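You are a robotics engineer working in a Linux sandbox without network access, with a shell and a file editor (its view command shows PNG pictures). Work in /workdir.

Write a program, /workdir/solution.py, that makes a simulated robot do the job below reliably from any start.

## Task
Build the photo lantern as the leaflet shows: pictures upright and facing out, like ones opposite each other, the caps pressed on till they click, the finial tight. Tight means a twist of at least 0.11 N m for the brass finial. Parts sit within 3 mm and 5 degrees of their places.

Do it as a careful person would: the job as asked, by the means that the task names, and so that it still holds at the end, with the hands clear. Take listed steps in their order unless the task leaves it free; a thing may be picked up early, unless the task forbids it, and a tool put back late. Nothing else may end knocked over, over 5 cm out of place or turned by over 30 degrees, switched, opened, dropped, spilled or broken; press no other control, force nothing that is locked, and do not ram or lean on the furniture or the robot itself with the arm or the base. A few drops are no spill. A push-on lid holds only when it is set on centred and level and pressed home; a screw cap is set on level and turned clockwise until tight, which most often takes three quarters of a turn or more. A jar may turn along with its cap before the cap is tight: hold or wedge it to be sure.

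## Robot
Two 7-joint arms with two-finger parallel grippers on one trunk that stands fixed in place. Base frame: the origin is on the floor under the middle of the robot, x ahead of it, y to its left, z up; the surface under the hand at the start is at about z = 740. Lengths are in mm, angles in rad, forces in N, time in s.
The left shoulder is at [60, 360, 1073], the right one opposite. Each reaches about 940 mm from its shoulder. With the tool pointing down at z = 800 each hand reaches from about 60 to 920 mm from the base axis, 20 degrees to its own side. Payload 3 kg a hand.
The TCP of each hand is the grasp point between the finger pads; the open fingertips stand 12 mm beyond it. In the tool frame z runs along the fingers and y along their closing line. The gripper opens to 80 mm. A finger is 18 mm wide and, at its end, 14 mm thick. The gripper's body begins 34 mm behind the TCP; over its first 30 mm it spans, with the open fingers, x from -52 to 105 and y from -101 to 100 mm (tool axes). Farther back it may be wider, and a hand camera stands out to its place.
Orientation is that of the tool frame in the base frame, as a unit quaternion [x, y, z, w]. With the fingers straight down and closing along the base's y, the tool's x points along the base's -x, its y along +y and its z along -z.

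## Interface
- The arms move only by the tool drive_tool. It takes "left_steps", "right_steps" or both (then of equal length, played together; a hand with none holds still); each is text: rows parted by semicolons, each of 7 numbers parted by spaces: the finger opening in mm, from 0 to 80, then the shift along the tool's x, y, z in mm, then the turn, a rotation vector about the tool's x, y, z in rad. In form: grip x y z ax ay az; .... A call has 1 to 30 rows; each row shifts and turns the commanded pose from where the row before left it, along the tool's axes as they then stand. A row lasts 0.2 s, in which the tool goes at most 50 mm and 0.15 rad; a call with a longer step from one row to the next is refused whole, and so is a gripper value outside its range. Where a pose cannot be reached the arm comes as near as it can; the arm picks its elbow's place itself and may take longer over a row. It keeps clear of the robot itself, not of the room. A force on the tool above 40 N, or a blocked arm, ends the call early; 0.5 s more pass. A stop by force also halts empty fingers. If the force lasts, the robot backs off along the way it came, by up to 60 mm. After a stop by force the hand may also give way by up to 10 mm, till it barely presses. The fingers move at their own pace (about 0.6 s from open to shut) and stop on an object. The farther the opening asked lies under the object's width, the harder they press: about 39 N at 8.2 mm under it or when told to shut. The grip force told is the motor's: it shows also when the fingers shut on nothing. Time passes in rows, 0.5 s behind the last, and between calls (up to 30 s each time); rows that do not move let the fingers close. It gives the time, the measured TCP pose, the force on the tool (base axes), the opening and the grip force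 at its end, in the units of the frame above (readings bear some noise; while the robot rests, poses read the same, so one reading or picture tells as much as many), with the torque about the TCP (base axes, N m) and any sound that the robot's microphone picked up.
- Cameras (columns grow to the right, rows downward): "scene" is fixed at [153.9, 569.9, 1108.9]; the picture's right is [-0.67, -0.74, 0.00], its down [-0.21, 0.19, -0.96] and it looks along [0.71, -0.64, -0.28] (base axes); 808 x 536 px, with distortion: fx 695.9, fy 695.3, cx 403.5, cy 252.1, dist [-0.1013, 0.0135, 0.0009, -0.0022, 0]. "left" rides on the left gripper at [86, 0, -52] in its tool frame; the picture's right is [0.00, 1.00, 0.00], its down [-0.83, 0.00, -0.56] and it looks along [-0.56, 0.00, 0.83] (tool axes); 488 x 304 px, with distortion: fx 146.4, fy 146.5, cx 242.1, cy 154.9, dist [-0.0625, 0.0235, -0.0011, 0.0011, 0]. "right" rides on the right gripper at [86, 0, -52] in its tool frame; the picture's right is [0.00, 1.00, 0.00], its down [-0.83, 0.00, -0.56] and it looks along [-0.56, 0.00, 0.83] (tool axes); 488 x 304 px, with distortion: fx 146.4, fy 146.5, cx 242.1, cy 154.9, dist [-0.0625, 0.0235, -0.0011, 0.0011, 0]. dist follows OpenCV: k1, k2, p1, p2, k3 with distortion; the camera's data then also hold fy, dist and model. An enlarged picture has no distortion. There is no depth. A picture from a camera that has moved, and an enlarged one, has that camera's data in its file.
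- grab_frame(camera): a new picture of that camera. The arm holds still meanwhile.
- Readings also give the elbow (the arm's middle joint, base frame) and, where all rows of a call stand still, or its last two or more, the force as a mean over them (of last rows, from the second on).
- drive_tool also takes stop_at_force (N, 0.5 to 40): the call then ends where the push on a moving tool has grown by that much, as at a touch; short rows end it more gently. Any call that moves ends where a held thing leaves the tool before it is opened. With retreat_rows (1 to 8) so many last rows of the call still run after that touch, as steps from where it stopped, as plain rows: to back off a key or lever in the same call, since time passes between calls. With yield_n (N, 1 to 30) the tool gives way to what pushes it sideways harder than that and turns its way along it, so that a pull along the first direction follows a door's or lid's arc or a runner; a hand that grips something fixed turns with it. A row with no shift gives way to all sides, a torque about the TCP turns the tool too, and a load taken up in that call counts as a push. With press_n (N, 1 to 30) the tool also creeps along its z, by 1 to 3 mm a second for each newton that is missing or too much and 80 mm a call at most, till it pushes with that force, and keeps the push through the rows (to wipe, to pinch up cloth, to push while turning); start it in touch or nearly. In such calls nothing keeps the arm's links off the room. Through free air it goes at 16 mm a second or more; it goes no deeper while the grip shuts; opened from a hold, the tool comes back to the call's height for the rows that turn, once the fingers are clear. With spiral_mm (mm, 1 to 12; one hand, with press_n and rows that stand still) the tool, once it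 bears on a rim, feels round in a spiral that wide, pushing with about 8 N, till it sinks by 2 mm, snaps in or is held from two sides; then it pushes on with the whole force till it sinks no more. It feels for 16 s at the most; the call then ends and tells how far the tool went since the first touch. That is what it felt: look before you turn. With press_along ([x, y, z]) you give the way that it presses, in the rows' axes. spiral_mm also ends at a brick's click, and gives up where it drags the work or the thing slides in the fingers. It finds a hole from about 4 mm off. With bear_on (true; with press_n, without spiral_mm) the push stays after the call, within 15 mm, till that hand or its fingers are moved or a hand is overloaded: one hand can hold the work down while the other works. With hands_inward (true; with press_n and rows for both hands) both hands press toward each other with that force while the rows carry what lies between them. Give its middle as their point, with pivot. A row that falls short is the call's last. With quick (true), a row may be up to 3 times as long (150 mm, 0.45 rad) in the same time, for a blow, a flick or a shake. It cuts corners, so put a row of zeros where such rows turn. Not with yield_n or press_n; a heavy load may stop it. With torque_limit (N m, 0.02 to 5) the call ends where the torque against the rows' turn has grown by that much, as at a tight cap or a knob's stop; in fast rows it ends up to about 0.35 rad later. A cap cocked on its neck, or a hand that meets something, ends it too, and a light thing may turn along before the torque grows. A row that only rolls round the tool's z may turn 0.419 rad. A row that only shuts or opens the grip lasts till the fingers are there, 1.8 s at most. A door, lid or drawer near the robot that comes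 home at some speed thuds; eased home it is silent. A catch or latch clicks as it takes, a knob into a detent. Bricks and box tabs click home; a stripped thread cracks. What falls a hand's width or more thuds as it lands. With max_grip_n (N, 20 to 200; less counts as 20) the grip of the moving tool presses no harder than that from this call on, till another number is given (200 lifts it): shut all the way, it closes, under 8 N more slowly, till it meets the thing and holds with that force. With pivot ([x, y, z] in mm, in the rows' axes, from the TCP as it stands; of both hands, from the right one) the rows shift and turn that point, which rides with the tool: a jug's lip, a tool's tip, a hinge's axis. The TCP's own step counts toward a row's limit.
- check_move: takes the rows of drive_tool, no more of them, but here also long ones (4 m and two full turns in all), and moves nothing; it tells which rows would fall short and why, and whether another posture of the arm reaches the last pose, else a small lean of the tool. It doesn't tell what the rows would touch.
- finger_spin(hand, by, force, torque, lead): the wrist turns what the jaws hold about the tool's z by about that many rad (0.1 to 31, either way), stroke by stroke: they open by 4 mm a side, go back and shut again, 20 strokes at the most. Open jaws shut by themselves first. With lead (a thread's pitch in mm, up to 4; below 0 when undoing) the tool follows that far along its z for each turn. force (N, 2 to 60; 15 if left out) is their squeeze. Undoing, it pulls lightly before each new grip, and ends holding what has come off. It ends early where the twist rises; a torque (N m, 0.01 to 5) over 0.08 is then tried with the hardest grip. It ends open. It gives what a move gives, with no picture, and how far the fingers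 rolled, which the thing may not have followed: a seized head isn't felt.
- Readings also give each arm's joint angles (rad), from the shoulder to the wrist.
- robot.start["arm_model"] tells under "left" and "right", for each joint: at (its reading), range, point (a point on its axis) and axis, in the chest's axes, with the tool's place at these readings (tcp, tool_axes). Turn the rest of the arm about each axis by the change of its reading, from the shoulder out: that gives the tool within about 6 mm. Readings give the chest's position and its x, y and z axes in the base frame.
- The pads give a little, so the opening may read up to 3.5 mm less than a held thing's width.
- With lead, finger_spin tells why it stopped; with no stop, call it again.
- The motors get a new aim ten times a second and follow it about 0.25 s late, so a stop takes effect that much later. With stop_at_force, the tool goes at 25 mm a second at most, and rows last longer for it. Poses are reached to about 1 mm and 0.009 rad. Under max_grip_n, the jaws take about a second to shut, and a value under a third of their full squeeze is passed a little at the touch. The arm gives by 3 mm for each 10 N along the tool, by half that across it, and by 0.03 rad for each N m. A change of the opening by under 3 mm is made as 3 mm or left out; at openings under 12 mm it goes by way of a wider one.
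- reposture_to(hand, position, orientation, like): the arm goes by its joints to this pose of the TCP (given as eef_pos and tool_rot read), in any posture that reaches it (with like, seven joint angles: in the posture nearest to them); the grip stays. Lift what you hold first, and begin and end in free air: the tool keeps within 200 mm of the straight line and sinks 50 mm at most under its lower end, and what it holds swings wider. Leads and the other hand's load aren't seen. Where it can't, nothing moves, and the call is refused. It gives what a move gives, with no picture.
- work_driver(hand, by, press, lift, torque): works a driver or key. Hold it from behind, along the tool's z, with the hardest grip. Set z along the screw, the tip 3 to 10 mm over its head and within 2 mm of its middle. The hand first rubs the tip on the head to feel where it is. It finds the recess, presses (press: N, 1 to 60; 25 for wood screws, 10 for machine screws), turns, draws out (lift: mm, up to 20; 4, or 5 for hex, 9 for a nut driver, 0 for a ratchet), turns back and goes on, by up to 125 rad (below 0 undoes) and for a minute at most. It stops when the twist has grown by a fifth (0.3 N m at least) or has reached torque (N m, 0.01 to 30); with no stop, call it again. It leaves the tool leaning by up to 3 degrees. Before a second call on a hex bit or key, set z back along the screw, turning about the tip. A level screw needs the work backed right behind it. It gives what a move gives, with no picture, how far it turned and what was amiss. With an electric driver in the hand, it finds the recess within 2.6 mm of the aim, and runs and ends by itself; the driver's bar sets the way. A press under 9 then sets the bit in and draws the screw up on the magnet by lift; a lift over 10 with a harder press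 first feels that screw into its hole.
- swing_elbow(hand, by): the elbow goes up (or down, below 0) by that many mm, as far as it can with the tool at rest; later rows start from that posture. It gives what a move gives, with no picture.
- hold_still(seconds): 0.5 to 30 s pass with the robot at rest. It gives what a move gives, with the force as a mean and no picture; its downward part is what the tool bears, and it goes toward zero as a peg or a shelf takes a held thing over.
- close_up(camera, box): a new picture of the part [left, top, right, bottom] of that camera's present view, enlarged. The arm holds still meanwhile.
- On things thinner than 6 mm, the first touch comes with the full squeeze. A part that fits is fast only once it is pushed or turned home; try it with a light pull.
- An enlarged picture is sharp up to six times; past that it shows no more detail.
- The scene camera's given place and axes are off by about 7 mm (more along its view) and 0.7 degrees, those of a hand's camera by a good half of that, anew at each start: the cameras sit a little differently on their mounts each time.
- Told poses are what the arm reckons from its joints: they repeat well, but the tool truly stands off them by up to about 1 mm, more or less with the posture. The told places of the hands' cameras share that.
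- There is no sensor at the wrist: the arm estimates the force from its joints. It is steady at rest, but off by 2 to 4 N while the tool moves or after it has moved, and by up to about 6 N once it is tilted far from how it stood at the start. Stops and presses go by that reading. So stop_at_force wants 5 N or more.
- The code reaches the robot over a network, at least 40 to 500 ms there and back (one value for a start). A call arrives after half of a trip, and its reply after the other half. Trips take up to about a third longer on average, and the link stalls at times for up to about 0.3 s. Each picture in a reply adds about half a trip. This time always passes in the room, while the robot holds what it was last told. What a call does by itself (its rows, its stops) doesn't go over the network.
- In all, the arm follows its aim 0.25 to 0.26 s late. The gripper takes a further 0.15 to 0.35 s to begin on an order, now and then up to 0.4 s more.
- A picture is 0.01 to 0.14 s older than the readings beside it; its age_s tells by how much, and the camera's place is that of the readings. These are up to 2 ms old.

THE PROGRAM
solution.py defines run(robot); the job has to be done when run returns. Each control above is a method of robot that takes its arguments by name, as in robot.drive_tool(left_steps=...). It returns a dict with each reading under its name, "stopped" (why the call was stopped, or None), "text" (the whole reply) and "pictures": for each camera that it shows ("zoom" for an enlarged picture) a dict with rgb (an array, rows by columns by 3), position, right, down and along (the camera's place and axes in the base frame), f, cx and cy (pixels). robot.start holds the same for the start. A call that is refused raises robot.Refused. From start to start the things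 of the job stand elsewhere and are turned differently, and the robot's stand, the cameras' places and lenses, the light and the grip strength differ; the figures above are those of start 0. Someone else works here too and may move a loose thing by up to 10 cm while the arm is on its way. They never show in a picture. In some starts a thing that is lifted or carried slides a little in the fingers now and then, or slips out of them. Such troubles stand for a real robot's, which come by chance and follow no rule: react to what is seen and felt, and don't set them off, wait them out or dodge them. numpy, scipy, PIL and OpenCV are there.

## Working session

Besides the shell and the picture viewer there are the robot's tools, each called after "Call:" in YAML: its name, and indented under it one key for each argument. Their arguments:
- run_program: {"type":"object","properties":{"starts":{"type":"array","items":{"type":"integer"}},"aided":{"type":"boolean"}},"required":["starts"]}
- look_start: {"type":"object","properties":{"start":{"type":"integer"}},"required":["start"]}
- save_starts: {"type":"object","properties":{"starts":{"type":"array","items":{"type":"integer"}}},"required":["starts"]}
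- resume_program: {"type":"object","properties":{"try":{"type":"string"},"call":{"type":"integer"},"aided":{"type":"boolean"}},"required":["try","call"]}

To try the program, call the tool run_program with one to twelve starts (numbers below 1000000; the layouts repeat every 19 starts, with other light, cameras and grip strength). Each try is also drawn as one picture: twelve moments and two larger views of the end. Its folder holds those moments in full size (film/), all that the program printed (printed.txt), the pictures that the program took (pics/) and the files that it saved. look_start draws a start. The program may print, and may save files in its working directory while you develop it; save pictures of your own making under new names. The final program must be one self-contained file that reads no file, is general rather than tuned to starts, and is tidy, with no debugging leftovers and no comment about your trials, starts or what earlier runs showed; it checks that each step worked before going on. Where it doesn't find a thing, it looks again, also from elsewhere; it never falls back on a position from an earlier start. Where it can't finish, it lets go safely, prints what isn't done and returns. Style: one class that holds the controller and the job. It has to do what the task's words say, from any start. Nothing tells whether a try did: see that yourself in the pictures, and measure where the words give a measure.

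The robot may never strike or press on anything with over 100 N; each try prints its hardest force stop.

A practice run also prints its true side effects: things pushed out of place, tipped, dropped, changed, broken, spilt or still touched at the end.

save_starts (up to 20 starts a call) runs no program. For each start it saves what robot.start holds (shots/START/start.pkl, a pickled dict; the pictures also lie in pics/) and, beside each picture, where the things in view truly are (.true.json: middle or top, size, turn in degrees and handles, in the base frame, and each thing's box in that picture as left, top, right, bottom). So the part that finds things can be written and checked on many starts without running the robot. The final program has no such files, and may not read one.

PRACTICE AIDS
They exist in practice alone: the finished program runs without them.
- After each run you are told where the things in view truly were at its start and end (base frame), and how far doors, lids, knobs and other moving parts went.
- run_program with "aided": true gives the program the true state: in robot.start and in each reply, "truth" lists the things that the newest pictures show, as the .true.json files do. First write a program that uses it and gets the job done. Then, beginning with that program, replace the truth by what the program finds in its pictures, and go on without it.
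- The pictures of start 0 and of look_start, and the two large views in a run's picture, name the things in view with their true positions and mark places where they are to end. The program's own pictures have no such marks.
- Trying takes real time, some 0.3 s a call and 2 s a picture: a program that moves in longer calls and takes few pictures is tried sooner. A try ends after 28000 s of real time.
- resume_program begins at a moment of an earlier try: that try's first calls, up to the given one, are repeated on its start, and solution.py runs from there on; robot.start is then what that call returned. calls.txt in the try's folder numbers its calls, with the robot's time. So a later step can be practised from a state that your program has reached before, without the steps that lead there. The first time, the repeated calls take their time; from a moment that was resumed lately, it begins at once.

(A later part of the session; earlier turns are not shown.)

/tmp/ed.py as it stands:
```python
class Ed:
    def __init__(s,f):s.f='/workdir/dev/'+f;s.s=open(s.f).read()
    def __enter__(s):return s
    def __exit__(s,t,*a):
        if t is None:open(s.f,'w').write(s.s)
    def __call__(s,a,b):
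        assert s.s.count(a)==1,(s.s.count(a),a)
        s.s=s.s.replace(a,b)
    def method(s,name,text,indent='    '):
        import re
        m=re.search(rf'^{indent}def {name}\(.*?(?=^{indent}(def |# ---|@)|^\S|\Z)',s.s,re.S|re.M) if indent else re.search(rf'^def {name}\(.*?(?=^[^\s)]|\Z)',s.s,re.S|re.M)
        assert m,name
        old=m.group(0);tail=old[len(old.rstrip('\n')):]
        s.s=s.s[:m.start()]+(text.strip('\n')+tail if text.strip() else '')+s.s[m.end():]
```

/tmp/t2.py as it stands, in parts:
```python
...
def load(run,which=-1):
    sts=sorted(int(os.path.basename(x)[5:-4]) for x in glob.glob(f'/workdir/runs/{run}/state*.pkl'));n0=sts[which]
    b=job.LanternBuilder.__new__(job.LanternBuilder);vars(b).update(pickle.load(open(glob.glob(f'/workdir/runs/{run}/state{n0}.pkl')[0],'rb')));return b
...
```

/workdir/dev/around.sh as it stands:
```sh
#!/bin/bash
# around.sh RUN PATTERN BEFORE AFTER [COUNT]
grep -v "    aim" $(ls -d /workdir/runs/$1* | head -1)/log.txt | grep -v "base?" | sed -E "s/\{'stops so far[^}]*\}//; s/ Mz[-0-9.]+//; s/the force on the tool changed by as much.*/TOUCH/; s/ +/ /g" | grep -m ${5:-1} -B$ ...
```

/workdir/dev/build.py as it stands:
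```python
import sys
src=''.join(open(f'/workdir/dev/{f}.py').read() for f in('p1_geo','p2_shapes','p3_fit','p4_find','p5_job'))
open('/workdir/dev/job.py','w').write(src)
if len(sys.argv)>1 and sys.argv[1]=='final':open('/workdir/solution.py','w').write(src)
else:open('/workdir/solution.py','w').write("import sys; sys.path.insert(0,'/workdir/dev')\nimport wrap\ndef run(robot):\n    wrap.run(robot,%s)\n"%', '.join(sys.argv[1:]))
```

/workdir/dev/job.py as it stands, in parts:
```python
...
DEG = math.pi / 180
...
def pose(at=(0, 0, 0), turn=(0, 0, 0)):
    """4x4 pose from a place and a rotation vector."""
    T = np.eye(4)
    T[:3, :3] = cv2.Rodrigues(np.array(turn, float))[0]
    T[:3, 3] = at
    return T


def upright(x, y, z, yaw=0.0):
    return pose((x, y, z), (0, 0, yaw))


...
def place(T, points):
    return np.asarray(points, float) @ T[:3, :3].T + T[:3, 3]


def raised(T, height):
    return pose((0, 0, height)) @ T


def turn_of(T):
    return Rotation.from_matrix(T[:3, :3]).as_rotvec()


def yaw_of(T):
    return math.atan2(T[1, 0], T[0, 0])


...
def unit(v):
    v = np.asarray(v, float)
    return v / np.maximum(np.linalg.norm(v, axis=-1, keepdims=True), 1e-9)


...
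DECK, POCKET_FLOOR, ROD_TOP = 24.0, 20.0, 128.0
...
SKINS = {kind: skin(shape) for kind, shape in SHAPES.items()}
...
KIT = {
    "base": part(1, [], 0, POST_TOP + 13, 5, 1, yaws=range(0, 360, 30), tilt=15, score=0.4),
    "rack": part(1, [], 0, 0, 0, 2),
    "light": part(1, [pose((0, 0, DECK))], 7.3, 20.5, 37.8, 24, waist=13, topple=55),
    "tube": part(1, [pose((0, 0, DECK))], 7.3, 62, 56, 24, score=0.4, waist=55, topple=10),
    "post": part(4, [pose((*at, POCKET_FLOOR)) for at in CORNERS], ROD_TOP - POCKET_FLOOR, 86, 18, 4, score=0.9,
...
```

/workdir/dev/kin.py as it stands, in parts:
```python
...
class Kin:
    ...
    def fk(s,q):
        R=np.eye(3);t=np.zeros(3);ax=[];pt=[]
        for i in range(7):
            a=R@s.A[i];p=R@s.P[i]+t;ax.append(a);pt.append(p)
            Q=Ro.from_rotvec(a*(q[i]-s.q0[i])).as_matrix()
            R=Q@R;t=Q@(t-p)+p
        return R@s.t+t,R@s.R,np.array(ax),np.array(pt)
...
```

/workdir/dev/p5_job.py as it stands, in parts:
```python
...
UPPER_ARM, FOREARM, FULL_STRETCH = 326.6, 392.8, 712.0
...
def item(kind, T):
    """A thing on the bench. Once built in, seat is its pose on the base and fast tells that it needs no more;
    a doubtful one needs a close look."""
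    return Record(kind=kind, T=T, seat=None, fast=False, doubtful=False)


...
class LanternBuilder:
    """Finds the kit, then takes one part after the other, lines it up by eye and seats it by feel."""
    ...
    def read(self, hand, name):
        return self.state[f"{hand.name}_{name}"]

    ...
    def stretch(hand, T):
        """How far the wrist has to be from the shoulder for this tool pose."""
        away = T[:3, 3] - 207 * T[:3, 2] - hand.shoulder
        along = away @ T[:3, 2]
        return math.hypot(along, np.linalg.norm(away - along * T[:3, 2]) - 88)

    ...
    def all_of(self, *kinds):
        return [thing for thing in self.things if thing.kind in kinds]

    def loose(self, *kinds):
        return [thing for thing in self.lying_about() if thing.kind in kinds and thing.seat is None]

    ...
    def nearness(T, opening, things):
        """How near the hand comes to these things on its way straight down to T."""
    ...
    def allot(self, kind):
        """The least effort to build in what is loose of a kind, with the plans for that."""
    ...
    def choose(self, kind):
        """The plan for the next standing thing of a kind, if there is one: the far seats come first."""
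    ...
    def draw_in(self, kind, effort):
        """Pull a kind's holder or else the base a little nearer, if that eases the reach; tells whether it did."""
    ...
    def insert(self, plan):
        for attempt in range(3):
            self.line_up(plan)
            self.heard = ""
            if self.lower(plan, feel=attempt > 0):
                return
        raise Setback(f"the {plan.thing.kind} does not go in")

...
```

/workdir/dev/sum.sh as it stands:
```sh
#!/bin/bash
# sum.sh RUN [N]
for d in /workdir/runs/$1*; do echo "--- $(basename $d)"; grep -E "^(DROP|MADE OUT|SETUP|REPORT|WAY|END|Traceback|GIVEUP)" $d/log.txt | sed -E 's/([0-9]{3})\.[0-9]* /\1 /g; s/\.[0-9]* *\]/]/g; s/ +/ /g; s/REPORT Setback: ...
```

```bash
cd /workdir/dev; ./sum.sh 035
```

```text
--- 035_start101
SAW hills at [783 109 791 ] #709 hills [831 117 753 ] lean 90 head 2 sup 0.84 fit105
SETUP none hills
SETUP rake hills left at [803 115 769] yaw -90 tilt 20 by [ 3.47 -19.7 0]
SAW hills at [835 97.35 741 ] #738 hills [833 111 752] lean 89 head -1 sup 0.83 fit106
SETUP none hills
SETUP rake hills left at [862 110 768] yaw -15 tilt 20 by [ 3.47 -19.7 0]
SAW hills at [836 91.43 741 ] #767 hills [833 104 741] lean 90 head 1 sup 0.77 fit107
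SETUP hills left cost 43.5 yaw -179 tilt -25 at [866 105 756] > yaw 60 tilt -25 at [623 271 756] lean 90 None
the hand does not get down to the hills. #770
SAW hills at [833 104 741] #798 hills [834 104 741 ] lean 90 head 1 sup 0.79 fit109
SETUP hills left cost 51.3 yaw -179 tilt -25 at [867 105 756] > yaw 60 tilt -25 at [623 271 756] lean 90 None
the hand does not get down to the hills. #801
SAW hills at [833 104 741] #829 hills [833 104 741] lean 90 head 1 sup 0.77 fit111
SETUP hills left cost 60.0 yaw -179 tilt -25 at [866 105 757] > yaw 60 tilt -25 at [623 271 756] lean 90 None
the hand does not get down to the hills. #832
SAW hills at [833 104 741] #860 hills [834 104 741] lean 90 head 1 sup 0.75 fit113
SETUP hills left cost 66.9 yaw -179 tilt -25 at [867 105 756] > yaw 60 tilt -25 at [623 271 756] lean 90 None
the hand does not get down to the hills. #863
GIVEUP hills
REPORT The lantern is built. #866
END real 252 cpu 64
```

```bash
cd /workdir/dev && W=170 ./around.sh 035 "SETUP rake" 0 6 2 | grep -v "travel\|TEXT"; W=170 ./around.sh 034 "SETUP rake" 0 6 2 | grep -v "travel\|TEXT" | tail -6;  W=170 ./around.sh 035 "does not get down" 3 0; grep STOCK /workdir/runs/035_start101/log.txt | grep -o "rack([^)]*)"
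```

```text
SETUP rake hills left at [803.99 115.51 769.09] yaw -90 tilt 20 by [ 3.47 -19.7 0. ]
#711 t1118.5 l rake<rake n6 p[803.4,115.4,793.9] F[-1.8,0.5,0.6] w0.0/17.6 q1.11,-1.53 
#712 t1121.7 l rake<rake n10 {'stop_at_force': 7} p[804.3,115.4,770.1] F[-2.1,0.7,0.0] w0.0/17.2 q1.07,-1.54 stopped in row 10 (left hand): TOUCH
#713 t1124.6 l press<rake<rake n10 {'press_n': 7} p[807.6,97.1,765.2] F[-1.5,1.0,4.0] w0.0/17.1 q0.98,-1.50 
#714 t1126.6 l rake<rake n5 p[807.0,96.3,792.9] F[-2.1,3.5,-0.2] w0.0/16.7 q1.03,-1.49 
--
SETUP rake hills left at [862.01 110.51 768.72] yaw -15 tilt 20 by [ 3.47 -19.7 0. ]
#740 t1192.0 l rake<rake n6 p[862.0,110.6,792.5] F[-2.4,1.1,-0.7] w0.0/18.1 q0.97,-0.04 
#741 t1195.1 l rake<rake n10 {'stop_at_force': 7} p[862.9,110.1,769.3] F[-2.1,0.4,0.4] w0.0/18.3 q0.91,-0.03 stopped in row 10 (left hand): TOUCH
#742 t1198.1 l press<rake<rake n10 {'press_n': 7} p[865.1,91.5,758.1] F[-2.1,3.5,1.5] w0.0/18.0 q0.76,0.01 
#743 t1200.1 l rake<rake n6 p[864.6,90.9,788.6] F[-2.3,1.4,1.5] w0.0/18.0 q0.85,0.00 
#713 t1134.5 l press<rake<rake n13 {'press_n': 7} p[822.1,112.7,774.5] F[-2.9,4.6,6.5] w0.0/17.5 q1.14,-1.48 
#714 t1136.6 l rake<rake n6 p[820.5,110.7,799.2] F[-2.7,1.1,-1.8] w0.0/17.2 q1.18,-1.46 
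--
SETUP rake hills left at [849.45 109.74 775.11] yaw -15 tilt 20 by [18.79 -6.84 0. ]
#728 t1184.8 l rake<rake n6 p[849.5,110.8,800.9] F[-1.4,3.2,-0.2] w0.0/18.0 q1.10,-0.02 
#729 t1187.8 l rake<rake n10 {'stop_at_force': 7} p[850.1,109.6,778.9] F[-2.3,-0.4,2.4] w0.0/17.2 q1.06,-0.03 stopped in row 10 (left hand): TOUCH
 fit108 locate<follow 0.78 l0.78/120 thing=[-0.71 -0.15 -0.02 0. -0. -0.3 ]
#770 t1243.7 l reach_for<grasp n7 p[871.9,101.8,785.6] F[-3.1,2.2,0.3] w80.2/0.0 q0.92,-2.54 stopped in row 7 (left hand): the arm was blocked (forearm on something outsi
 TEXT the left forearm leant on something, up to 37 N | hardest press of base, trunk or arm so far: 33 N | stops so far: 1 | stopped in row 7 (left hand): the arm was blo
REPORT Setback: the hand does not get down to the hills. | call 770
rack(787,253,748,2|0.00)
rack(787,253,749,2|0.00)
rack(786,253,749,2|0.00)
rack(786,253,749,2|0.00)
rack(786,253,749,2|0.00)
```

```bash
cd /workdir/dev && grep -h "leant" /workdir/runs/0[23]*/log.txt | cut -c1-220 | sort | uniq -c | head; grep -l "leant" /workdir/runs/0[23]*/log.txt; grep STOCK /workdir/runs/035_start101/log.txt | grep -o "leaflet([^)]*)" | head -1; python3 - <<'EOF'
import pickle,sys,numpy as np
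f=open(open('/workdir/runs/035_start101/rec.txt').read(),'rb');st=pickle.load(f)
while True:
    try:n,nm,k,r=pickle.load(f)
    except EOFError:break
    if n in(768,770,771):print(n,nm,r.get('left_joint angles'),r.get('left_elbow'),r.get('left_eef_pos'),r.get('left_tool_rot'))
    if n==770:print(r['text'][:900])
print(st['arm_model']['left'] if 'arm_model' in st else '')
EOF
ls /workdir/runs/035_start101/film
```

```text
      1     TEXT right hand out of reach, approached as far as the arm can: row 1 | the right forearm leant on something, up to 29 N
      1     TEXT the left forearm leant on something, up to 19 N | hardest press of base, trunk or arm so far: 33 N | stops so far: 2 | stopped in row 6 (left hand): the arm was blocked (forearm on something outside); the comman
      1     TEXT the left forearm leant on something, up to 22 N | hardest press of base, trunk or arm so far: 33 N | stops so far: 3 | stopped in row 6 (left hand): the arm was blocked (forearm on something outside); the comman
      1     TEXT the left forearm leant on something, up to 37 N | hardest press of base, trunk or arm so far: 33 N | stops so far: 1 | stopped in row 7 (left hand): the arm was blocked (forearm on something outside); the comman
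      1     TEXT the left forearm leant on something, up to 43 N | hardest press of base, trunk or arm so far: 33 N | stops so far: 4 | stopped in row 7 (left hand): the arm was blocked; the commanded pose is now the measured on
      1     TEXT the right forearm leant on something, up to 14 N | stops so far: 4 | stopped in row 10 (right hand): the arm was blocked; the commanded pose is now the measured one
      1     TEXT the right forearm leant on something, up to 14 N | stops so far: 6 | stopped in row 12 (right hand): the arm was blocked; the commanded pose is now the measured one
      1     TEXT the right forearm leant on something, up to 18 N | stops so far: 1 | stopped in row 17 (right hand): the arm was blocked; the commanded pose is now the measured one
      1     TEXT the right forearm leant on something, up to 19 N | stops so far: 2 | stopped in row 10 (right hand): the arm was blocked (forearm on something outside); the commanded pose is now the measured one
      1     TEXT the right forearm leant on something, up to 19 N | stops so far: 4, the hardest at 44 N | stopped in row 8 (right hand): the arm was blocked; the commanded pose is now the measured one
/workdir/runs/023_start1/log.txt
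/workdir/runs/023_start5/log.txt
/workdir/runs/028_start0/log.txt
/workdir/runs/033_start106/log.txt
/workdir/runs/034_start101/log.txt
/workdir/runs/035_start101/log.txt
leaflet(934,10,740,-4|0.00)
768 drive_tool [0.232, 1.002, 0.145, 1.089, -0.396, 0.672, -2.578] [359.0, 276.9, 1175.0] [866.6, 104.4, 900.9] [0.977, 0.008, 0.214, 0.0]
770 drive_tool [0.251, 1.262, 0.117, 0.922, -0.424, 0.559, -2.543] [373.1, 269.9, 1091.0] [871.9, 101.8, 785.6] [0.975, 0.01, 0.223, 0.005]
t: 1243.7
left_eef_pos: [871.9, 101.8, 785.6]
left_tool_rot: [0.975, 0.01, 0.223, 0.005]
left_wrist_force: [-3.1, 2.2, 0.3]
left_mean force: [-2.71, 0.86, 2.06]
left_ft_torque: [-0.46, 0.03, -0.28]
left_width: 80.2
left_grip_force: 0.0
left_joint angles: [0.251, 1.262, 0.117, 0.922, -0.424, 0.559, -2.543]
left_elbow: [373.1, 269.9, 1091.0]
right_eef_pos: [599.5, -320.0, 1140.3]
right_tool_rot: [-0.001, 1.0, 0.002, 0.001]
right_wrist_force: [-2.2, -0.8, -2.0]
right_mean force: [-2.33, -1.25, -2.02]
right_ft_torque: [-0.24, -0.14, 0.01]
right_width: 80.2
right_grip_force: 0.1
right_joint angles: [0.047, -0.063, 0.024, 1.963, 0.005, 1.237, 0.07]
right_elbow: [121.9, -354.9, 1394.0]
left joints allow a turn about the tool's z of: [1.222, -5.061]
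the left forearm leant on something, up to 37 N
chest position: [-0.2, -0.1, 1073.0]
chest axes: [[1.0, 0.0, 0.0002], [0.0, 1.0, 0.0001], [-0.0002, 
771 drive_tool [0.246, 1.21, 0.12, 0.972, -0.428, 0.565, -2.541] [372.1, 270.8, 1108.1] [870.8, 102.8, 803.0] [0.975, 0.01, 0.222, 0.003]
{'at': [0.10699, 0.00663, 0.03892, 2.04238, -0.00017, 1.09205, 0.14573], 'range': [[-2.86234, 2.86234], [-1.72788, 1.72788], [-2.86234, 2.86234], [0.10472, 3.03687], [-2.86234, 2.86234], [-0.57596, 3.12414], [-3.64774, 2.07694]], 'point': [[60.0, 360.0, 0.0], [60.0, 360.0, 0.0], [62.1, 359.8, 316.0], [143.7, 347.8, 315.5], [518.5, 292.6, 212.0], [518.5, 292.6, 212.0], [605.7, 279.8, 105.0]], 'axis': [[0.0, 0.0, -1.0], [0.1068, 0.9943, 0.0], [-0.0065, 0.0007, -1.0], [0.1455, 0.9894, -0.0003], [-0.8784, 0.1293, 0.4602], [0.1456, 0.9893, -0.0001], [-0.0005, 0.0002, 1.0]], 'slides': [False, False, False, False, False, False, False], 'tcp': [605.7, 279.8, 5.0], 'tool_axes': [[-1.0, 0.0003, -0.0005], [0.0003, 1.0, -0.0002], [0.0005, -0.0002, -1.0]]}
00_1073s.png
01_1131s.png
02_1131s.png
03_1192s.png
04_1192s.png
05_1255s.png
06_1255s.png
07_1324s.png
08_1324s.png
09_1395s.png
10_1395s.png
11_1414s.png
```

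```bash
cd /workdir/dev && grep -n "leant" /workdir/runs/033_start106/log.txt /workdir/runs/034_start101/log.txt /workdir/runs/028_start0/log.txt | cut -c1-120;  W=200 ./around.sh 033_start106 "leant" 2 0;  W=200 ./around.sh 034 "leant" 2 0;  W=200 ./around.sh 028_start0 "leant" 2 0; cat kin.py | head -50
```

```text
/workdir/runs/033_start106/log.txt:1540:#1245 t1677.5 r set_down<set_up n9  p[620.0,-278.8,791.4] F[-2.6,1.6,-1.6] Mz-0.
/workdir/runs/033_start106/log.txt:1541:    TEXT the right forearm leant on something, up to 25 N | stops so far: 1 | st
/workdir/runs/034_start101/log.txt:204:#801 t1347.8 l straddle<reach_for n17 {'stop_at_force': 7} p[818.9,74.9,760.8] F[
/workdir/runs/028_start0/log.txt:318:#290 t367.3 r travel<examine<seek n11  p[722.3,-341.7,902.9] F[-0.7,-1.1,-1.0] Mz-0
/workdir/runs/028_start0/log.txt:320:#291 t368.3 r raise_elbow<travel<examine<seek n1 {'by': 100} p[722.4,-345.0,900.1] 
/workdir/runs/028_start0/log.txt:321:    TEXT right hand out of reach, approached as far as the arm can: row 1 | the rig
 TEXT right hand out of reach, approached as far as the arm can: row 1
#1244 t1674.6 r raise_elbow<travel<set_down n2 p[620.4,-280.0,908.7] F[-1.3,1.0,-1.7] w14.2/30.4 q2.16,-1.95 
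#1245 t1677.5 r set_down<set_up n9 p[620.0,-278.8,791.4] F[-2.6,1.6,-1.6] w14.2/29.8 q2.12,-2.06 stopped in row 8 (right hand): the arm was blocked; the commanded pose is now the measured {'the right 
 TEXT right hand out of reach, approached as far as the arm can: row 1
#288 t364.4 r raise_elbow<travel<examine<seek n2 p[694.3,-327.1,900.1] F[-1.0,0.2,0.5] w79.8/0.1 q1.88,-0.20 
#290 t367.3 r travel<examine<seek n11 p[722.3,-341.7,902.9] F[-0.7,-1.1,-1.0] w79.8/0.1 q1.75,-1.36 {'the right forearm leant on something, up to 29 N': ''}
import numpy as np, pickle
from scipy.spatial.transform import Rotation as Ro
class Kin:
    def __init__(s,m,chest=(0,0,1073)):
        s.q0=np.array(m['at']);s.rng=np.array(m['range']);s.P=np.array(m['point'])+chest
        s.A=np.array(m['axis']);s.A/=np.linalg.norm(s.A,axis=1)[:,None]
        s.t=np.array(m['tcp'])+chest;s.R=Ro.from_matrix(np.array(m['tool_axes']).T).as_matrix()
    def fk(s,q):
        R=np.eye(3);t=np.zeros(3);ax=[];pt=[]
        for i in range(7):
            a=R@s.A[i];p=R@s.P[i]+t;ax.append(a);pt.append(p)
            Q=Ro.from_rotvec(a*(q[i]-s.q0[i])).as_matrix()
            R=Q@R;t=Q@(t-p)+p
        return R@s.t+t,R@s.R,np.array(ax),np.array(pt)
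    def ik(s,p,R,q):
        q=np.array(q,float)
        for it in range(150):
            t,Rr,ax,pt=s.fk(q)
            e=np.r_[p-t,300*Ro.from_matrix(R@Rr.T).as_rotvec()]
            if np.linalg.norm(e)<0.2:break
            J=np.vstack([np.cross(ax,t-pt).T,300*ax.T])
            dq=J.T@np.linalg.solve(J@J.T+100*np.eye(6),e)
            dq*=min(1,0.25/abs(dq).max())
            q=np.clip(q+dq,s.rng[:,0],s.rng[:,1])
        return q,np.linalg.norm(e)
def ori(yaw,tilt):
    # yaw deg about z from default; tilt>0: fingers point away from the camera side
    return Ro.from_euler('z',yaw,degrees=True).as_matrix()@np.diag([-1.,1,-1])@Ro.from_euler('y',-tilt,degrees=True).as_matrix()
if __name__=='__main__':
    d=pickle.load(open('/workdir/shots/0/start.pkl','rb'))
    k=Kin(d['arm_model']['right'])
    print(ori(0,20)[:,2])
    for name,p in [('post far',(906,-63,835)),('post',(868,-92,835)),('post',(857,-4,835)),('post up',(906,-63,900)),('rod',(817,-43,950)),('rod',(817,-43,840)),('base',(766,2,770)),('base',(766,45,940)),('rodL',(811,53,950)),('rodLn',(715,50,950))]:
        out=[]
        for tilt in range(0,61,5):
            q,e=k.ik(np.array(p,float),ori(0,tilt),k.q0)
            out.append(f'{q[3]:.2f}' if e<1 else f'-{e:.0f}-')
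        print(name,p,' '.join(out))
```

View /workdir/runs/035_start101/film/05_1255s.png

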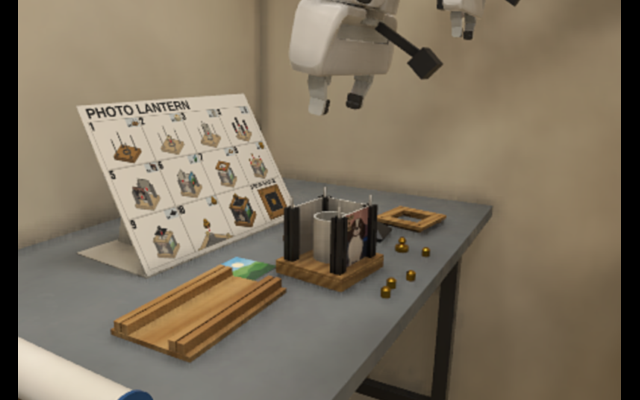

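```bash
cd /workdir/dev && cat > /tmp/t8.py <<'EOF'
import sys;sys.path.insert(0,'/workdir/dev')
import pickle,numpy as np,glob
from kin import Kin
np.set_printoptions(precision=2,suppress=True,linewidth=200)
m=pickle.load(open('/workdir/shots/0/start.pkl','rb'))['arm_model']
for run in ['035_start101','034_start101','033_start106','028_start0','023_start1','023_start5']:
    try:f=open(open(f'/workdir/runs/{run}/rec.txt').read(),'rb')
    except Exception as e:print(run,e);continue
    st=pickle.load(f);mm=st.get('arm_model',m);c=0
    while c<2:
        try:n,nm,k,r=pickle.load(f)
        except EOFError:break
        if 'leant' in r['text'] and nm=='drive_tool':
            h='left' if 'left forearm' in r['text'] else 'right';c+=1
            t,R,ax,pt=Kin(mm[h]).fk(r[h+'_joint angles'])
            print(run,n,h,'tcp',t.round(),'z',R[:,2],'W',pt[5].round(),'ax6',ax[5],'ax5',ax[4],'E',pt[3].round())
EOF
python3 /tmp/t8.py
```

```text
035_start101 770 left tcp [872. 102. 785.] z [ 0.43 -0.   -0.9 ] W [716. 151. 939.] ax6 [0.49 0.84 0.23] ax5 [-0.77  0.29  0.57] E [ 373.  270. 1091.]
035_start101 771 left tcp [871. 103. 802.] z [ 0.43 -0.   -0.9 ] W [715. 152. 957.] ax6 [0.5  0.84 0.24] ax5 [-0.77  0.29  0.57] E [ 372.  271. 1108.]
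034_start101 801 left tcp [820.  75. 761.] z [ 0.4   0.07 -0.91] W [678. 121. 930.] ax6 [0.62 0.71 0.33] ax5 [-0.68  0.29  0.67] E [ 362.  248. 1126.]
033_start106 1245 right tcp [ 620. -279.  791.] z [-0.    0.5  -0.87] W [ 542. -346.  991.] ax6 [0.47 0.76 0.44] ax5 [ 0.45  0.22 -0.87] E [ 297. -422. 1289.]
028_start0 290 right tcp [ 723. -343.  902.] z [ 0.  0. -1.] W [ 638. -368. 1109.] ax6 [-0.28  0.96  0.  ] ax5 [ 0.75  0.22 -0.62] E [ 294. -432. 1289.]
023_start1 482 right tcp [ 648. -324.  949.] z [-0.01 -0.   -1.  ] W [ 565. -352. 1157.] ax6 [-0.31  0.95  0.  ] ax5 [ 0.73  0.24 -0.64] E [ 229. -431. 1343.]
023_start1 483 right tcp [ 648. -324.  950.] z [-0. -0. -1.] W [ 565. -352. 1157.] ax6 [-0.31  0.95  0.  ] ax5 [ 0.73  0.24 -0.64] E [ 228. -430. 1344.]
023_start5 729 right tcp [ 491. -299. 1098.] z [ 0.04  0.   -1.  ] W [ 400. -327. 1302.] ax6 [-0.31  0.95 -0.01] ax5 [ 0.86  0.28 -0.42] E [  31. -428. 1391.]
023_start5 746 right tcp [ 489. -311. 1108.] z [ 0.04  0.   -1.  ] W [ 396. -336. 1311.] ax6 [-0.27  0.96 -0.01] ax5 [ 0.88  0.24 -0.4 ] E [  21. -423. 1391.]
```

```bash
cd /workdir/dev && cat > /tmp/e.py <<'EOF'
import sys;sys.path.insert(0,'/tmp')
from ed import Ed
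with Ed('p5_job.py') as e:
    e.method('bend','''
    def forearm(hand, T):
        """The forearm's axes (along, to its left, above it) at a tool pose, with the elbow up."""
        fingers, away = T[:3, 2], T[:3, 3] - 207 * T[:3, 2] - hand.shoulder
        away = away - 88 * unit(away - (away @ fingers) * fingers)
        length = np.linalg.norm(away)
        corner = np.clip((length ** 2 + FOREARM ** 2 - UPPER_ARM ** 2) / (2 * length * FOREARM), -1, 1)
        pitch = math.asin(away[2] / length) - math.acos(corner) - 12 * DEG
        return (upright(0, 0, 0, math.atan2(away[1], away[0])) @ pose(turn=(0, -pitch, 0)))[:3, :3].T

    def bend(self, hand, T):
        """How far the tool has to point above the forearm's line; 0 if it points below."""
        along, _, above = self.forearm(hand, T) @ T[:3, 2]
        return math.acos(min(along, 1.0)) if above > 0 else 0.0

    def wrist(self, hand, T):
        """The middles of balls that cover the wrist, whose hub stands out to the right, and the forearm's end."""
        axes = self.forearm(hand, T)
        _, left, above = axes @ T[:3, 2]
        aside = unit(np.array([0, abs(above), left * math.copysign(1, -above)]) @ -axes)
        joint = T[:3, 3] - 207 * T[:3, 2]
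        hub = joint - 88 * np.cross(aside, T[:3, 2])
        return np.vstack([joint, hub + np.array([(0, 0), (40, 0), (80, 0), (65, -70), (30, -140)]) @ (aside, axes[0])])
''')
    e("UPPER_ARM, FOREARM, FULL_STRETCH = 326.6, 392.8, 712.0","UPPER_ARM, FOREARM, FULL_STRETCH, WRIST_RADIUS = 326.6, 392.8, 712.0, 57.0")
EOF
python3 /tmp/e.py; python3 build.py; cat > /tmp/t9.py <<'EOF'
import sys;sys.path.insert(0,'/workdir/dev')
import pickle,numpy as np,glob
from kin import Kin
from job import *
np.set_printoptions(precision=1,suppress=True,linewidth=200)
b=LanternBuilder.__new__(LanternBuilder)
for run in ['033_start106','033_start101','029_start117','032_start15']:
    f=open(open(f'/workdir/runs/{run}/rec.txt').read(),'rb');st=pickle.load(f);K={h:Kin(st['arm_model'][h]) for h in('left','right')};E=[]
    while 1:
        try:n,nm,k,r=pickle.load(f)
        except EOFError:break
        if nm!='drive_tool':continue
        h='left' if 'left_steps' in k else 'right'
        t,R,ax,pt=K[h].fk(r[h+'_joint angles']);T=pose(t);T[:3,:3]=R
        hand=Record(shoulder=np.add((0,0,1073),st['arm_model'][h]['point'][1]))
        w=b.wrist(hand,T)[3];true=pt[5]-80*ax[5]
        E.append((np.linalg.norm(w-true),n,*true,*(w-true),r[h+'_joint angles'][4],r[h+'_joint angles'][5]))
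    E=np.array(E);print(run,np.percentile(E[:,0],[50,80,95,100]),'min y',E[:,3].min(),'min z',E[:,4].min());print(E[np.argsort(-E[:,0])[[0,5,15]]])
    L=E[E[:,4]<960];print('low',len(L),np.percentile(L[:,7],[0,10,50,90,100]));L=E[E[:,3]<-400];print('wall',len(L),np.percentile(L[:,6],[0,10,50,90,100]))
EOF
python3 /tmp/t9.py
```

```text
033_start106 [ 11.1  19.4  29.1 237. ] min y -419.96437018988615 min z 921.3708986181555
[[ 237.  1240.   483.2  163.4  971.7 -131.9   31.4 -194.4   -1.6    0.9]
 [  63.3 1019.   543.5 -203.7  926.4  -49.7   39.2    2.5   -0.     0.2]
 [  44.7 1074.   540.3  189.3  960.1   29.6  -32.6    7.8   -0.1    0.3]]
low 19 [-5.7 -4.5  1.8 22.3 24. ]
wall 45 [-0.9 -0.4 -0.1 23.9 41.2]
033_start101 [  9.6  19.9  46.3 219.9] min y -461.3477917449979 min z 914.4863224266003
[[ 219.9 1259.   453.7 -299.4  929.5  101.9 -194.6  -11.     1.5    0.1]
 [  91.4 1246.   547.8 -338.2  990.    86.5   27.4   11.3   -0.4    0.2]
 [  54.2 1324.   463.4 -384.9  948.2    6.1   51.1   17.1    0.7    0.2]]
low 40 [-22.2 -12.8   5.5  21.6  26.7]
wall 61 [-7.6 -4.7  0.  17.2 81.9]
029_start117 [10.7 19.6 31.8 42.3] min y -406.63793749832223 min z 951.28941439542
[[  42.3  789.   619.2 -174.3 1079.5  -38.7   16.8    1.9   -0.2    0.7]
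 [  39.7  797.   615.6 -174.5 1057.8  -35.8   17.     2.3   -0.1    0.6]
 [  36.3  343.   585.1 -175.4 1006.4  -28.2   22.1    5.7    0.2    0.5]]
low 6 [-1.3 -1.3 -0.1  0.1  0.1]
wall 8 [-0.3 -0.2 -0.1  0.1  0.1]
032_start15 [ 12.6  21.4  35.3 111.6] min y -419.5124578786932 min z 916.3710421891205
[[ 111.6  660.   652.   171.6 1069.3   78.8  -11.9   78.1    0.4    0. ]
 [  37.5  420.   691.4   74.  1060.3   18.1  -29.4   14.5   -0.3    0.9]
 [  35.4  638.   655.8  168.2  969.6  -18.4   22.1  -20.7    0.4   -0.2]]
low 18 [-21.4 -21.3 -19.3  18.6  18.7]
wall 13 [-0.5 -0.4  0.7  2.5  2.7]
```

```bash
cd /workdir/dev && cp job.py /tmp/job_nowrist.py && cat > /tmp/e.py <<'EOF'
import sys;sys.path.insert(0,'/tmp')
from ed import Ed
with Ed('p5_job.py') as e:
    e("aside = unit(np.array([0, abs(above), left * math.copysign(1, -above)]) @ -axes)","aside = unit(np.array([0, above, -left]) @ axes) * (-1 if above > abs(left) else 1)")
    e('''    def clearance(self, T, opening, things):
        """The same, also to the table, the wall on the right and what lies at the bench's left end."""
''','''    def wrist_room(self, hand, T, things):
        """How near the wrist comes to these things, the table and the wall on the right."""
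        balls = self.wrist(hand, T)
        room = min(balls[:, 2].min() - self.table, balls[:, 1].min() - WALL + 10)
        for thing in things if balls[:, 2].min() < self.table + 260 else ():
            room = min(room, cdist(balls, place(thing.T, SKINS[thing.kind][::3])).min())
        return room - WRIST_RADIUS

    def clearance(self, hand, T, opening, things):
        """How near hand and wrist come to these things, the table, the wall and what lies at the bench's left end."""
''')
    e("left_end.min())\n","left_end.min(), self.wrist_room(hand, T, things))\n")
    e("room = self.clearance(tool, opening, things)","room = self.clearance(hand, tool, opening, things)")
    e("TABLE_EDGE = 550.0","TABLE_EDGE, WALL = 550.0, -485.0")
    e.method('drawn_in','''
    def drawn_in(self, hand, T, limit=FULL_STRETCH - 12):
        """The pose, drawn toward the shoulder as far as the arm's length and the leaflet ask, and off the wall."""
        back = pose((*(5 * unit(hand.shoulder[:2] - T[:2, 3])), 0))
        for _ in range(60):
            if self.stretch(hand, T) < limit and self.nearness(T, hand.grip, self.all_of("leaflet")) > 12:
                break
            T = back @ T
        return pose((0, max(WALL + WRIST_RADIUS - 10 - self.wrist(hand, T)[:, 1].min(), 0), 0)) @ T
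''')
    e('''        return raised(T, max(0.0, max(tops + [self.table + ROD_TOP]) + 18 - place(T, points)[:, 2].min()))
''','''        lowest = min(place(T, points)[:, 2].min(), self.wrist(hand, T)[:, 2].min() - WRIST_RADIUS)
        return raised(T, max(0.0, max(tops + [self.table + ROD_TOP]) + 18 - lowest))
''')
with Ed('p1_geo.py') as e:
    e("from scipy.spatial.transform","from scipy.spatial.distance import cdist\nfrom scipy.spatial.transform")
EOF
python3 /tmp/e.py; python3 build.py; cat > /tmp/t10.py <<'EOF'
import sys,os;os.environ['OMP_NUM_THREADS']=os.environ['OPENBLAS_NUM_THREADS']='1';sys.path[:0]=['/workdir/dev','/tmp']
import pickle,glob,re,time,math
import job,job_nowrist
seen=set()
for d in sorted(glob.glob('/workdir/runs/0[23]*'),reverse=True)[int(sys.argv[1])::2]:
    L=int(d.split('start')[1])%19
    if L in seen or not os.path.exists(d+'/log.txt'):continue
    S=re.findall(r'^==== (\w+) call (\d+)',open(d+'/log.txt').read(),re.M);out=[]
    if len(S)<15:continue
    seen.add(L);done=set()
    for kind,n in S:
        if kind in done:continue
        done.add(kind);r=[]
        for M in(job_nowrist,job):
            b=M.LanternBuilder.__new__(M.LanternBuilder)
            try:vars(b).update(pickle.load(open(f'{d}/state{n}.pkl','rb')));b.failed=[];r.append(b.allot(kind)[0])
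            except Exception as e:r.append(-1)
        if abs(r[0]-r[1])>.3 or r[0]<0:out.append(f'{kind} {r[0]:.1f}>{r[1]:.1f}')
    print(d[14:],L,out,flush=True)
EOF
(python3 /tmp/t10.py 0 >/tmp/o1 2>&1 & python3 /tmp/t10.py 1 > /tmp/o2 2>&1; wait); cat /tmp/o1 /tmp/o2
```

```text
033_start15 15 []
033_start116 2 []
033_start104 9 []
029_start117 3 ['light -1.0>-1.0', 'tube -1.0>-1.0', 'post -1.0>-1.0', 'dog -1.0>-1.0', 'hills -1.0>-1.0', 'frame -1.0>-1.0', 'cap -1.0>-1.0', 'roof -1.0>-1.0', 'finial -1.0>-1.0']
029_start112 17 ['light -1.0>-1.0', 'tube -1.0>-1.0', 'post -1.0>-1.0', 'dog -1.0>-1.0', 'hills -1.0>-1.0', 'frame -1.0>-1.0', 'cap -1.0>-1.0', 'roof -1.0>-1.0', 'finial -1.0>-1.0']
029_start101 6 ['light -1.0>-1.0', 'tube -1.0>-1.0', 'post -1.0>-1.0', 'dog -1.0>-1.0', 'hills -1.0>-1.0', 'frame -1.0>-1.0', 'cap -1.0>-1.0', 'roof -1.0>-1.0', 'finial -1.0>-1.0']
026_start114 0 ['light -1.0>-1.0', 'tube -1.0>-1.0', 'post -1.0>-1.0', 'dog -1.0>-1.0', 'hills -1.0>-1.0', 'frame -1.0>-1.0', 'cap -1.0>-1.0', 'roof -1.0>-1.0', 'finial -1.0>-1.0']
026_start111 16 ['light -1.0>-1.0', 'tube -1.0>-1.0', 'post -1.0>-1.0', 'dog -1.0>-1.0', 'hills -1.0>-1.0', 'frame -1.0>-1.0', 'cap -1.0>-1.0', 'roof -1.0>-1.0', 'finial -1.0>-1.0']
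026_start109 14 ['light -1.0>-1.0', 'tube -1.0>-1.0', 'post -1.0>-1.0', 'dog -1.0>-1.0', 'hills -1.0>-1.0', 'frame -1.0>-1.0', 'cap -1.0>-1.0', 'roof -1.0>-1.0', 'finial -1.0>-1.0']
026_start1 1 ['light -1.0>-1.0', 'tube -1.0>-1.0', 'post -1.0>-1.0', 'dog -1.0>-1.0', 'hills -1.0>-1.0', 'frame -1.0>-1.0', 'cap -1.0>-1.0', 'roof -1.0>-1.0']
025_start107 12 ['light -1.0>-1.0', 'tube -1.0>-1.0', 'post -1.0>-1.0', 'dog -1.0>-1.0', 'hills -1.0>-1.0', 'frame -1.0>-1.0', 'cap -1.0>-1.0', 'roof -1.0>-1.0', 'finial -1.0>-1.0']
025_start103 8 ['light -1.0>-1.0', 'tube -1.0>-1.0', 'post -1.0>-1.0', 'dog -1.0>-1.0', 'hills -1.0>-1.0', 'frame -1.0>-1.0', 'cap -1.0>-1.0', 'roof -1.0>-1.0', 'finial -1.0>-1.0']
023_start5 5 ['light -1.0>-1.0', 'tube -1.0>-1.0', 'post -1.0>-1.0', 'dog -1.0>-1.0', 'hills -1.0>-1.0', 'frame -1.0>-1.0', 'cap -1.0>-1.0', 'roof -1.0>-1.0', 'finial -1.0>-1.0']
033_start119 5 []
033_start106 11 []
033_start101 6 []
029_start116 2 ['light -1.0>-1.0', 'tube -1.0>-1.0', 'post -1.0>-1.0', 'dog -1.0>-1.0', 'hills -1.0>-1.0']
029_start1 1 ['light -1.0>-1.0', 'tube -1.0>-1.0', 'post -1.0>-1.0', 'dog -1.0>-1.0', 'hills -1.0>-1.0', 'frame -1.0>-1.0', 'cap -1.0>-1.0', 'roof -1.0>-1.0', 'finial -1.0>-1.0']
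026_start15 15 ['light -1.0>-1.0', 'tube -1.0>-1.0', 'post -1.0>-1.0', 'dog -1.0>-1.0', 'hills -1.0>-1.0', 'frame -1.0>-1.0', 'cap -1.0>-1.0', 'roof -1.0>-1.0', 'finial -1.0>-1.0']
026_start113 18 ['light -1.0>-1.0', 'tube -1.0>-1.0', 'post -1.0>-1.0', 'dog -1.0>-1.0', 'hills -1.0>-1.0', 'frame -1.0>-1.0', 'cap -1.0>-1.0', 'roof -1.0>-1.0', 'finial -1.0>-1.0']
026_start105 10 ['light -1.0>-1.0', 'tube -1.0>-1.0', 'post -1.0>-1.0', 'dog -1.0>-1.0', 'hills -1.0>-1.0', 'frame -1.0>-1.0', 'cap -1.0>-1.0', 'roof -1.0>-1.0', 'finial -1.0>-1.0']
025_start108 13 ['light -1.0>-1.0', 'tube -1.0>-1.0', 'post -1.0>-1.0', 'dog -1.0>-1.0', 'hills -1.0>-1.0', 'frame -1.0>-1.0', 'cap -1.0>-1.0', 'roof -1.0>-1.0', 'finial -1.0>-1.0']
023_start0 0 ['light -1.0>-1.0', 'tube -1.0>-1.0', 'post -1.0>-1.0', 'dog -1.0>-1.0', 'hills -1.0>-1.0', 'frame -1.0>-1.0', 'cap -1.0>-1.0', 'roof -1.0>-1.0', 'finial -1.0>-1.0']
```

```bash
cd /workdir/dev && cat > /tmp/mk.py <<'EOF'
import sys,pickle,glob,re,os,numpy as np
sys.path.insert(0,'/workdir/dev')
out={}
for d in sorted(glob.glob('/workdir/runs/0[23]*'),reverse=True):
    if not os.path.exists(d+'/log.txt'):continue
    L=int(d.split('start')[1])%19;S=re.findall(r'^==== light call (\d+)',open(d+'/log.txt').read(),re.M)
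    if L in out or not S:continue
    s=pickle.load(open(f'{d}/state{S[0]}.pkl','rb'))
    out[L]=(d[14:],[(t.kind,t.T) for t in s['things']],s['table'],[h.shoulder for h in s['hands']])
pickle.dump(out,open('/workdir/dev/layouts.pkl','wb'));print(sorted((k,len(v[1])) for k,v in out.items()))
EOF
python3 /tmp/mk.py; cat > virt.py <<'EOF'
import sys,os;os.environ['OMP_NUM_THREADS']=os.environ['OPENBLAS_NUM_THREADS']='1';sys.path[:0]=['/workdir/dev','/tmp']
import pickle,math,numpy as np
LAY=pickle.load(open('/workdir/dev/layouts.pkl','rb'))
def make(M,L):
    b=M.LanternBuilder.__new__(M.LanternBuilder);name,things,b.table,sh=LAY[L]
    b.things=[M.item(k,M.pose(T[:3,3],M.turn_of(T))) for k,T in things];b.base=b.all_of('base')[0];b.failed=[];b.drawn=set();b.remedies=[];b.handled=None
    b.underlays=[M.item('frame',t.T) for t in b.loose('frame')]
    b.hands=[M.Record(name=n,side=s,shoulder=p,load=None,grip=80.) for n,s,p in zip(('left','right'),(1,-1),sh)]
    b.ways=[]
    def drag(movers,shift):
        b.ways.append(f'{movers[0].kind}{np.round(shift[:2]).astype(int)}')
        for m in movers:m.T=M.pose(shift)@m.T
    b.drag=drag
    return b
def step(M,b,kind):
    if kind=='frame' and b.allot('finial')[0]>=1000:b.draw_in('finial',1000)
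    p=b.choose(kind)
    if p:t=p.thing;t.T=b.base.T@p.seat;t.seat=p.seat;t.fast=True
    return p
if __name__=='__main__':
    Ms=[__import__(n) for n in sys.argv[2:]]
    for L in sorted(LAY)[int(sys.argv[1])::2]:
        res=[]
        for M in Ms:
            b=make(M,L);c=[]
            for kind in M.STEPS:
                for i in range(M.KIT[kind].count):
                    p=step(M,b,kind);c.append(f'{p.cost:.0f}' if p else 'X')
            res.append(' '.join(c+b.ways))
        print(L,res[0],*[('\n   ->'+r) for r in res[1:] if r!=res[0]],flush=True)
EOF
time (python3 virt.py 0 job_nowrist job >/tmp/o1 2>&1 & python3 virt.py 1 job_nowrist job > /tmp/o2 2>&1; wait); cat /tmp/o1 /tmp/o2
```

```text
[(0, 27), (1, 27), (2, 24), (3, 27), (5, 24), (6, 24), (7, 27), (8, 27), (9, 24), (10, 27), (11, 24), (12, 27), (13, 27), (14, 27), (15, 24), (16, 27), (17, 27), (18, 27)]
Traceback (most recent call last):
  File "/workdir/dev/virt.py", line 25, in <module>
    b=make(M,L);c=[]
  File "/workdir/dev/virt.py", line 7, in make
    b.underlays=[M.item('frame',t.T) for t in b.loose('frame')]
                                              ~~~~~~~^^^^^^^^^
  File "/tmp/job_nowrist.py", line 1258, in loose
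    return [thing for thing in self.lying_about() if thing.kind in kinds and thing.seat is None]
                               ~~~~~~~~~~~~~~~~^^
  File "/tmp/job_nowrist.py", line 978, in lying_about
    return [thing for thing in self.things if all(thing is not hand.load for hand in self.hands)]
                                                                                     ^^^^^^^^^^
AttributeError: 'LanternBuilder' object has no attribute 'hands'. Did you mean: 'handle'?
Traceback (most recent call last):
  File "/workdir/dev/virt.py", line 25, in <module>
    b=make(M,L);c=[]
  File "/workdir/dev/virt.py", line 7, in make
    b.underlays=[M.item('frame',t.T) for t in b.loose('frame')]
                                              ~~~~~~~^^^^^^^^^
  File "/tmp/job_nowrist.py", line 1258, in loose
    return [thing for thing in self.lying_about() if thing.kind in kinds and thing.seat is None]
                               ~~~~~~~~~~~~~~~~^^
  File "/tmp/job_nowrist.py", line 978, in lying_about
    return [thing for thing in self.things if all(thing is not hand.load for hand in self.hands)]
                                                                                     ^^^^^^^^^^
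AttributeError: 'LanternBuilder' object has no attribute 'hands'. Did you mean: 'handle'?
real	0m0.815s
user	0m1.299s
sys	0m0.141s
```

```bash
cd /workdir/dev && python3 - <<'EOF'
s=open('virt.py').read()
a="    b.underlays=[M.item('frame',t.T) for t in b.loose('frame')]\n"
s=s.replace(a,'').replace("    b.ways=[]\n",a+"""    if len(b.all_of('rack'))!=1:
        P=b.loose(*M.PANES);b.things=[t for t in b.things if t.kind!='rack']+[M.item('rack',M.upright(*np.mean([p.T[:3,3] for p in P],axis=0),np.median([M.yaw_of(p.T) for p in P])))]
    b.ways=[]
""")
open('virt.py','w').write(s)
EOF
time (python3 virt.py 0 job_nowrist job >/tmp/o1 2>&1 & python3 virt.py 1 job_nowrist job > /tmp/o2 2>&1; wait); cat /tmp/o1 /tmp/o2
```

```text
Traceback (most recent call last):
  File "/workdir/dev/virt.py", line 30, in <module>
    p=step(M,b,kind);c.append(f'{p.cost:.0f}' if p else 'X')
  File "/workdir/dev/virt.py", line 19, in step
    p=b.choose(kind)
  File "/tmp/job_nowrist.py", line 1457, in choose
    effort, plans = self.allot(kind)
                    ~~~~~~~~~~^^^^^^
  File "/tmp/job_nowrist.py", line 1446, in allot
    plans = self.share_out(kind, seats)
  File "/tmp/job_nowrist.py", line 1436, in share_out
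    plans = self.plan(loose, [self.base.T @ seat for seat in seats])
  File "/tmp/job_nowrist.py", line 1405, in plan
    effort, put = self.easiest(hand, things[0], goal, grip, kit.entry + 10)
                  ~~~~~~~~~~~~^^^^^^^^^^^^^^^^^^^^^^^^^^^^^^^^^^^^^^^^^^^^^
  File "/tmp/job_nowrist.py", line 1389, in easiest
    return self.easiest_of(hand, ways, kit.width + kit.spare, things, rise)
           ~~~~~~~~~~~~~~~^^^^^^^^^^^^^^^^^^^^^^^^^^^^^^^^^^^^^^^^^^^^^^^^^
  File "/tmp/job_nowrist.py", line 1375, in easiest_of
    room = self.clearance(tool, opening, things)
  File "/tmp/job_nowrist.py", line 1356, in clearance
    return min(room, self.nearness(T, opening, things)) if room > 0 else room
                     ~~~~~~~~~~~~~^^^^^^^^^^^^^^^^^^^^
  File "/tmp/job_nowrist.py", line 1345, in nearness
    points = [place(back @ thing.T, SKINS[thing.kind]) for thing in things
                                    ~~~~~^^^^^^^^^^^^
KeyError: 'rail'
Traceback (most recent call last):
  File "/workdir/dev/virt.py", line 30, in <module>
    p=step(M,b,kind);c.append(f'{p.cost:.0f}' if p else 'X')
  File "/workdir/dev/virt.py", line 19, in step
    p=b.choose(kind)
  File "/tmp/job_nowrist.py", line 1457, in choose
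    effort, plans = self.allot(kind)
                    ~~~~~~~~~~^^^^^^
  File "/tmp/job_nowrist.py", line 1446, in allot
    plans = self.share_out(kind, seats)
  File "/tmp/job_nowrist.py", line 1436, in share_out
    plans = self.plan(loose, [self.base.T @ seat for seat in seats])
  File "/tmp/job_nowrist.py", line 1405, in plan
    effort, put = self.easiest(hand, things[0], goal, grip, kit.entry + 10)
                  ~~~~~~~~~~~~^^^^^^^^^^^^^^^^^^^^^^^^^^^^^^^^^^^^^^^^^^^^^
  File "/tmp/job_nowrist.py", line 1389, in easiest
    return self.easiest_of(hand, ways, kit.width + kit.spare, things, rise)
           ~~~~~~~~~~~~~~~^^^^^^^^^^^^^^^^^^^^^^^^^^^^^^^^^^^^^^^^^^^^^^^^^
  File "/tmp/job_nowrist.py", line 1375, in easiest_of
    room = self.clearance(tool, opening, things)
  File "/tmp/job_nowrist.py", line 1356, in clearance
    return min(room, self.nearness(T, opening, things)) if room > 0 else room
                     ~~~~~~~~~~~~~^^^^^^^^^^^^^^^^^^^^
  File "/tmp/job_nowrist.py", line 1345, in nearness
    points = [place(back @ thing.T, SKINS[thing.kind]) for thing in things
                                    ~~~~~^^^^^^^^^^^^
KeyError: 'rail'
real	0m0.811s
user	0m1.407s
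sys	0m0.137s
```

```bash
cd /workdir/dev && sed -i "s/for k,T in things\];/for k,T in things if k in M.SKINS];/" virt.py
time (python3 virt.py 0 job_nowrist job >/tmp/o1 2>&1 & python3 virt.py 1 job_nowrist job > /tmp/o2 2>&1; wait); cat /tmp/o1 /tmp/o2 | tail -40
```

```text
Still running in the background as job /tmp/bash_jobs.1000/bf65df06e844 (pid 10621).
```

```bash
cat /tmp/o1 /tmp/o2
```

```text
0 6 3 9 6 5 4 10 6 6 6 4 6 7 6 6 4 6
2 5 3 5 5 3 4 7 9 7 5 4 6 6 7 6 3 5
5 5 3 6 8 6 4 6 7 6 6 4 6 6 7 6 3 5
1 5 3 9 6 7 5 7 6 6 6 4 6 6 6 6 3 5
3 6 3 8 4 4 4 7 9 6 5 3 6 6 6 6 3 5 post[-35 -20]
6 6 3 6 4 5 4 7 6 6 5 3 6 6 6 6 3 5
```

```bash
kill -- -$(cat /tmp/bash_jobs.1000/bf65df06e844/pid); cd /workdir/dev; cat > /tmp/t11.py <<'EOF'
import sys,time;sys.path.insert(0,'/workdir/dev')
from virt import *
import job
L=int(sys.argv[1]);b=make(job,L);print(LAY[L][0],[(t.kind,*t.T[:2,3].round().astype(int).tolist()) for t in b.things if t.kind in('base','rack','board','leaflet','post')])
for kind in job.STEPS:
    for i in range(job.KIT[kind].count):
        t0=time.time();e=b.allot(kind)[0];t1=time.time();print(kind,round(e),round(t1-t0,1),end=' ',flush=True);p=step(job,b,kind);print(p and round(p.cost),b.ways,round(time.time()-t1),flush=True)
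EOF
(timeout 150 python3 /tmp/t11.py 7 > /tmp/o1 & timeout 150 python3 /tmp/t11.py 8 > /tmp/o2; wait); cat /tmp/o1 /tmp/o2
```

```text
029_start102 [('base', 756, 30), ('leaflet', 946, 88), ('post', 840, -205), ('post', 843, -149), ('post', 834, -317), ('post', 837, -261), ('board', 840, -205), ('board', 843, -149), ('board', 834, -317), ('board', 837, -261), ('rack', 804, 279)]
light 6 2.6 6 [] 2
tube 3 0.0 3 [] 0
post 24 0.7 12 [] 1
post 13 0.4 5 [] 0
post 8 0.2 4 [] 0
post 3 0.1 3 [] 0
dog 1017 8.0 025_start103 [('base', 753, 25), ('leaflet', 1000, -34), ('post', 905, -172), ('post', 900, -285), ('post', 903, -229), ('post', 908, -116), ('board', 905, -172), ('board', 900, -285), ('board', 903, -229), ('board', 908, -116), ('rack', 790, 251)]
light 5 2.7 5 [] 2
tube 3 0.1 3 [] 0
post 32 1.1 11 [] 1
post 21 0.7 8 [] 1
post 11 0.4 5 [] 0
post 6 0.2 6 [] 0
dog 25 9.3 7 [] 9
dog 6 1.2 6 [] 1
hills 12 2.0 6 [] 2
hills 5 1.1 5 [] 1
frame 4 0.3 4 [] 0
cap 26 23.8 7 [] 22
cap 18 16.2 6 [] 16
cap 12 12.2 6 [] 12
cap 6 6.8 
```

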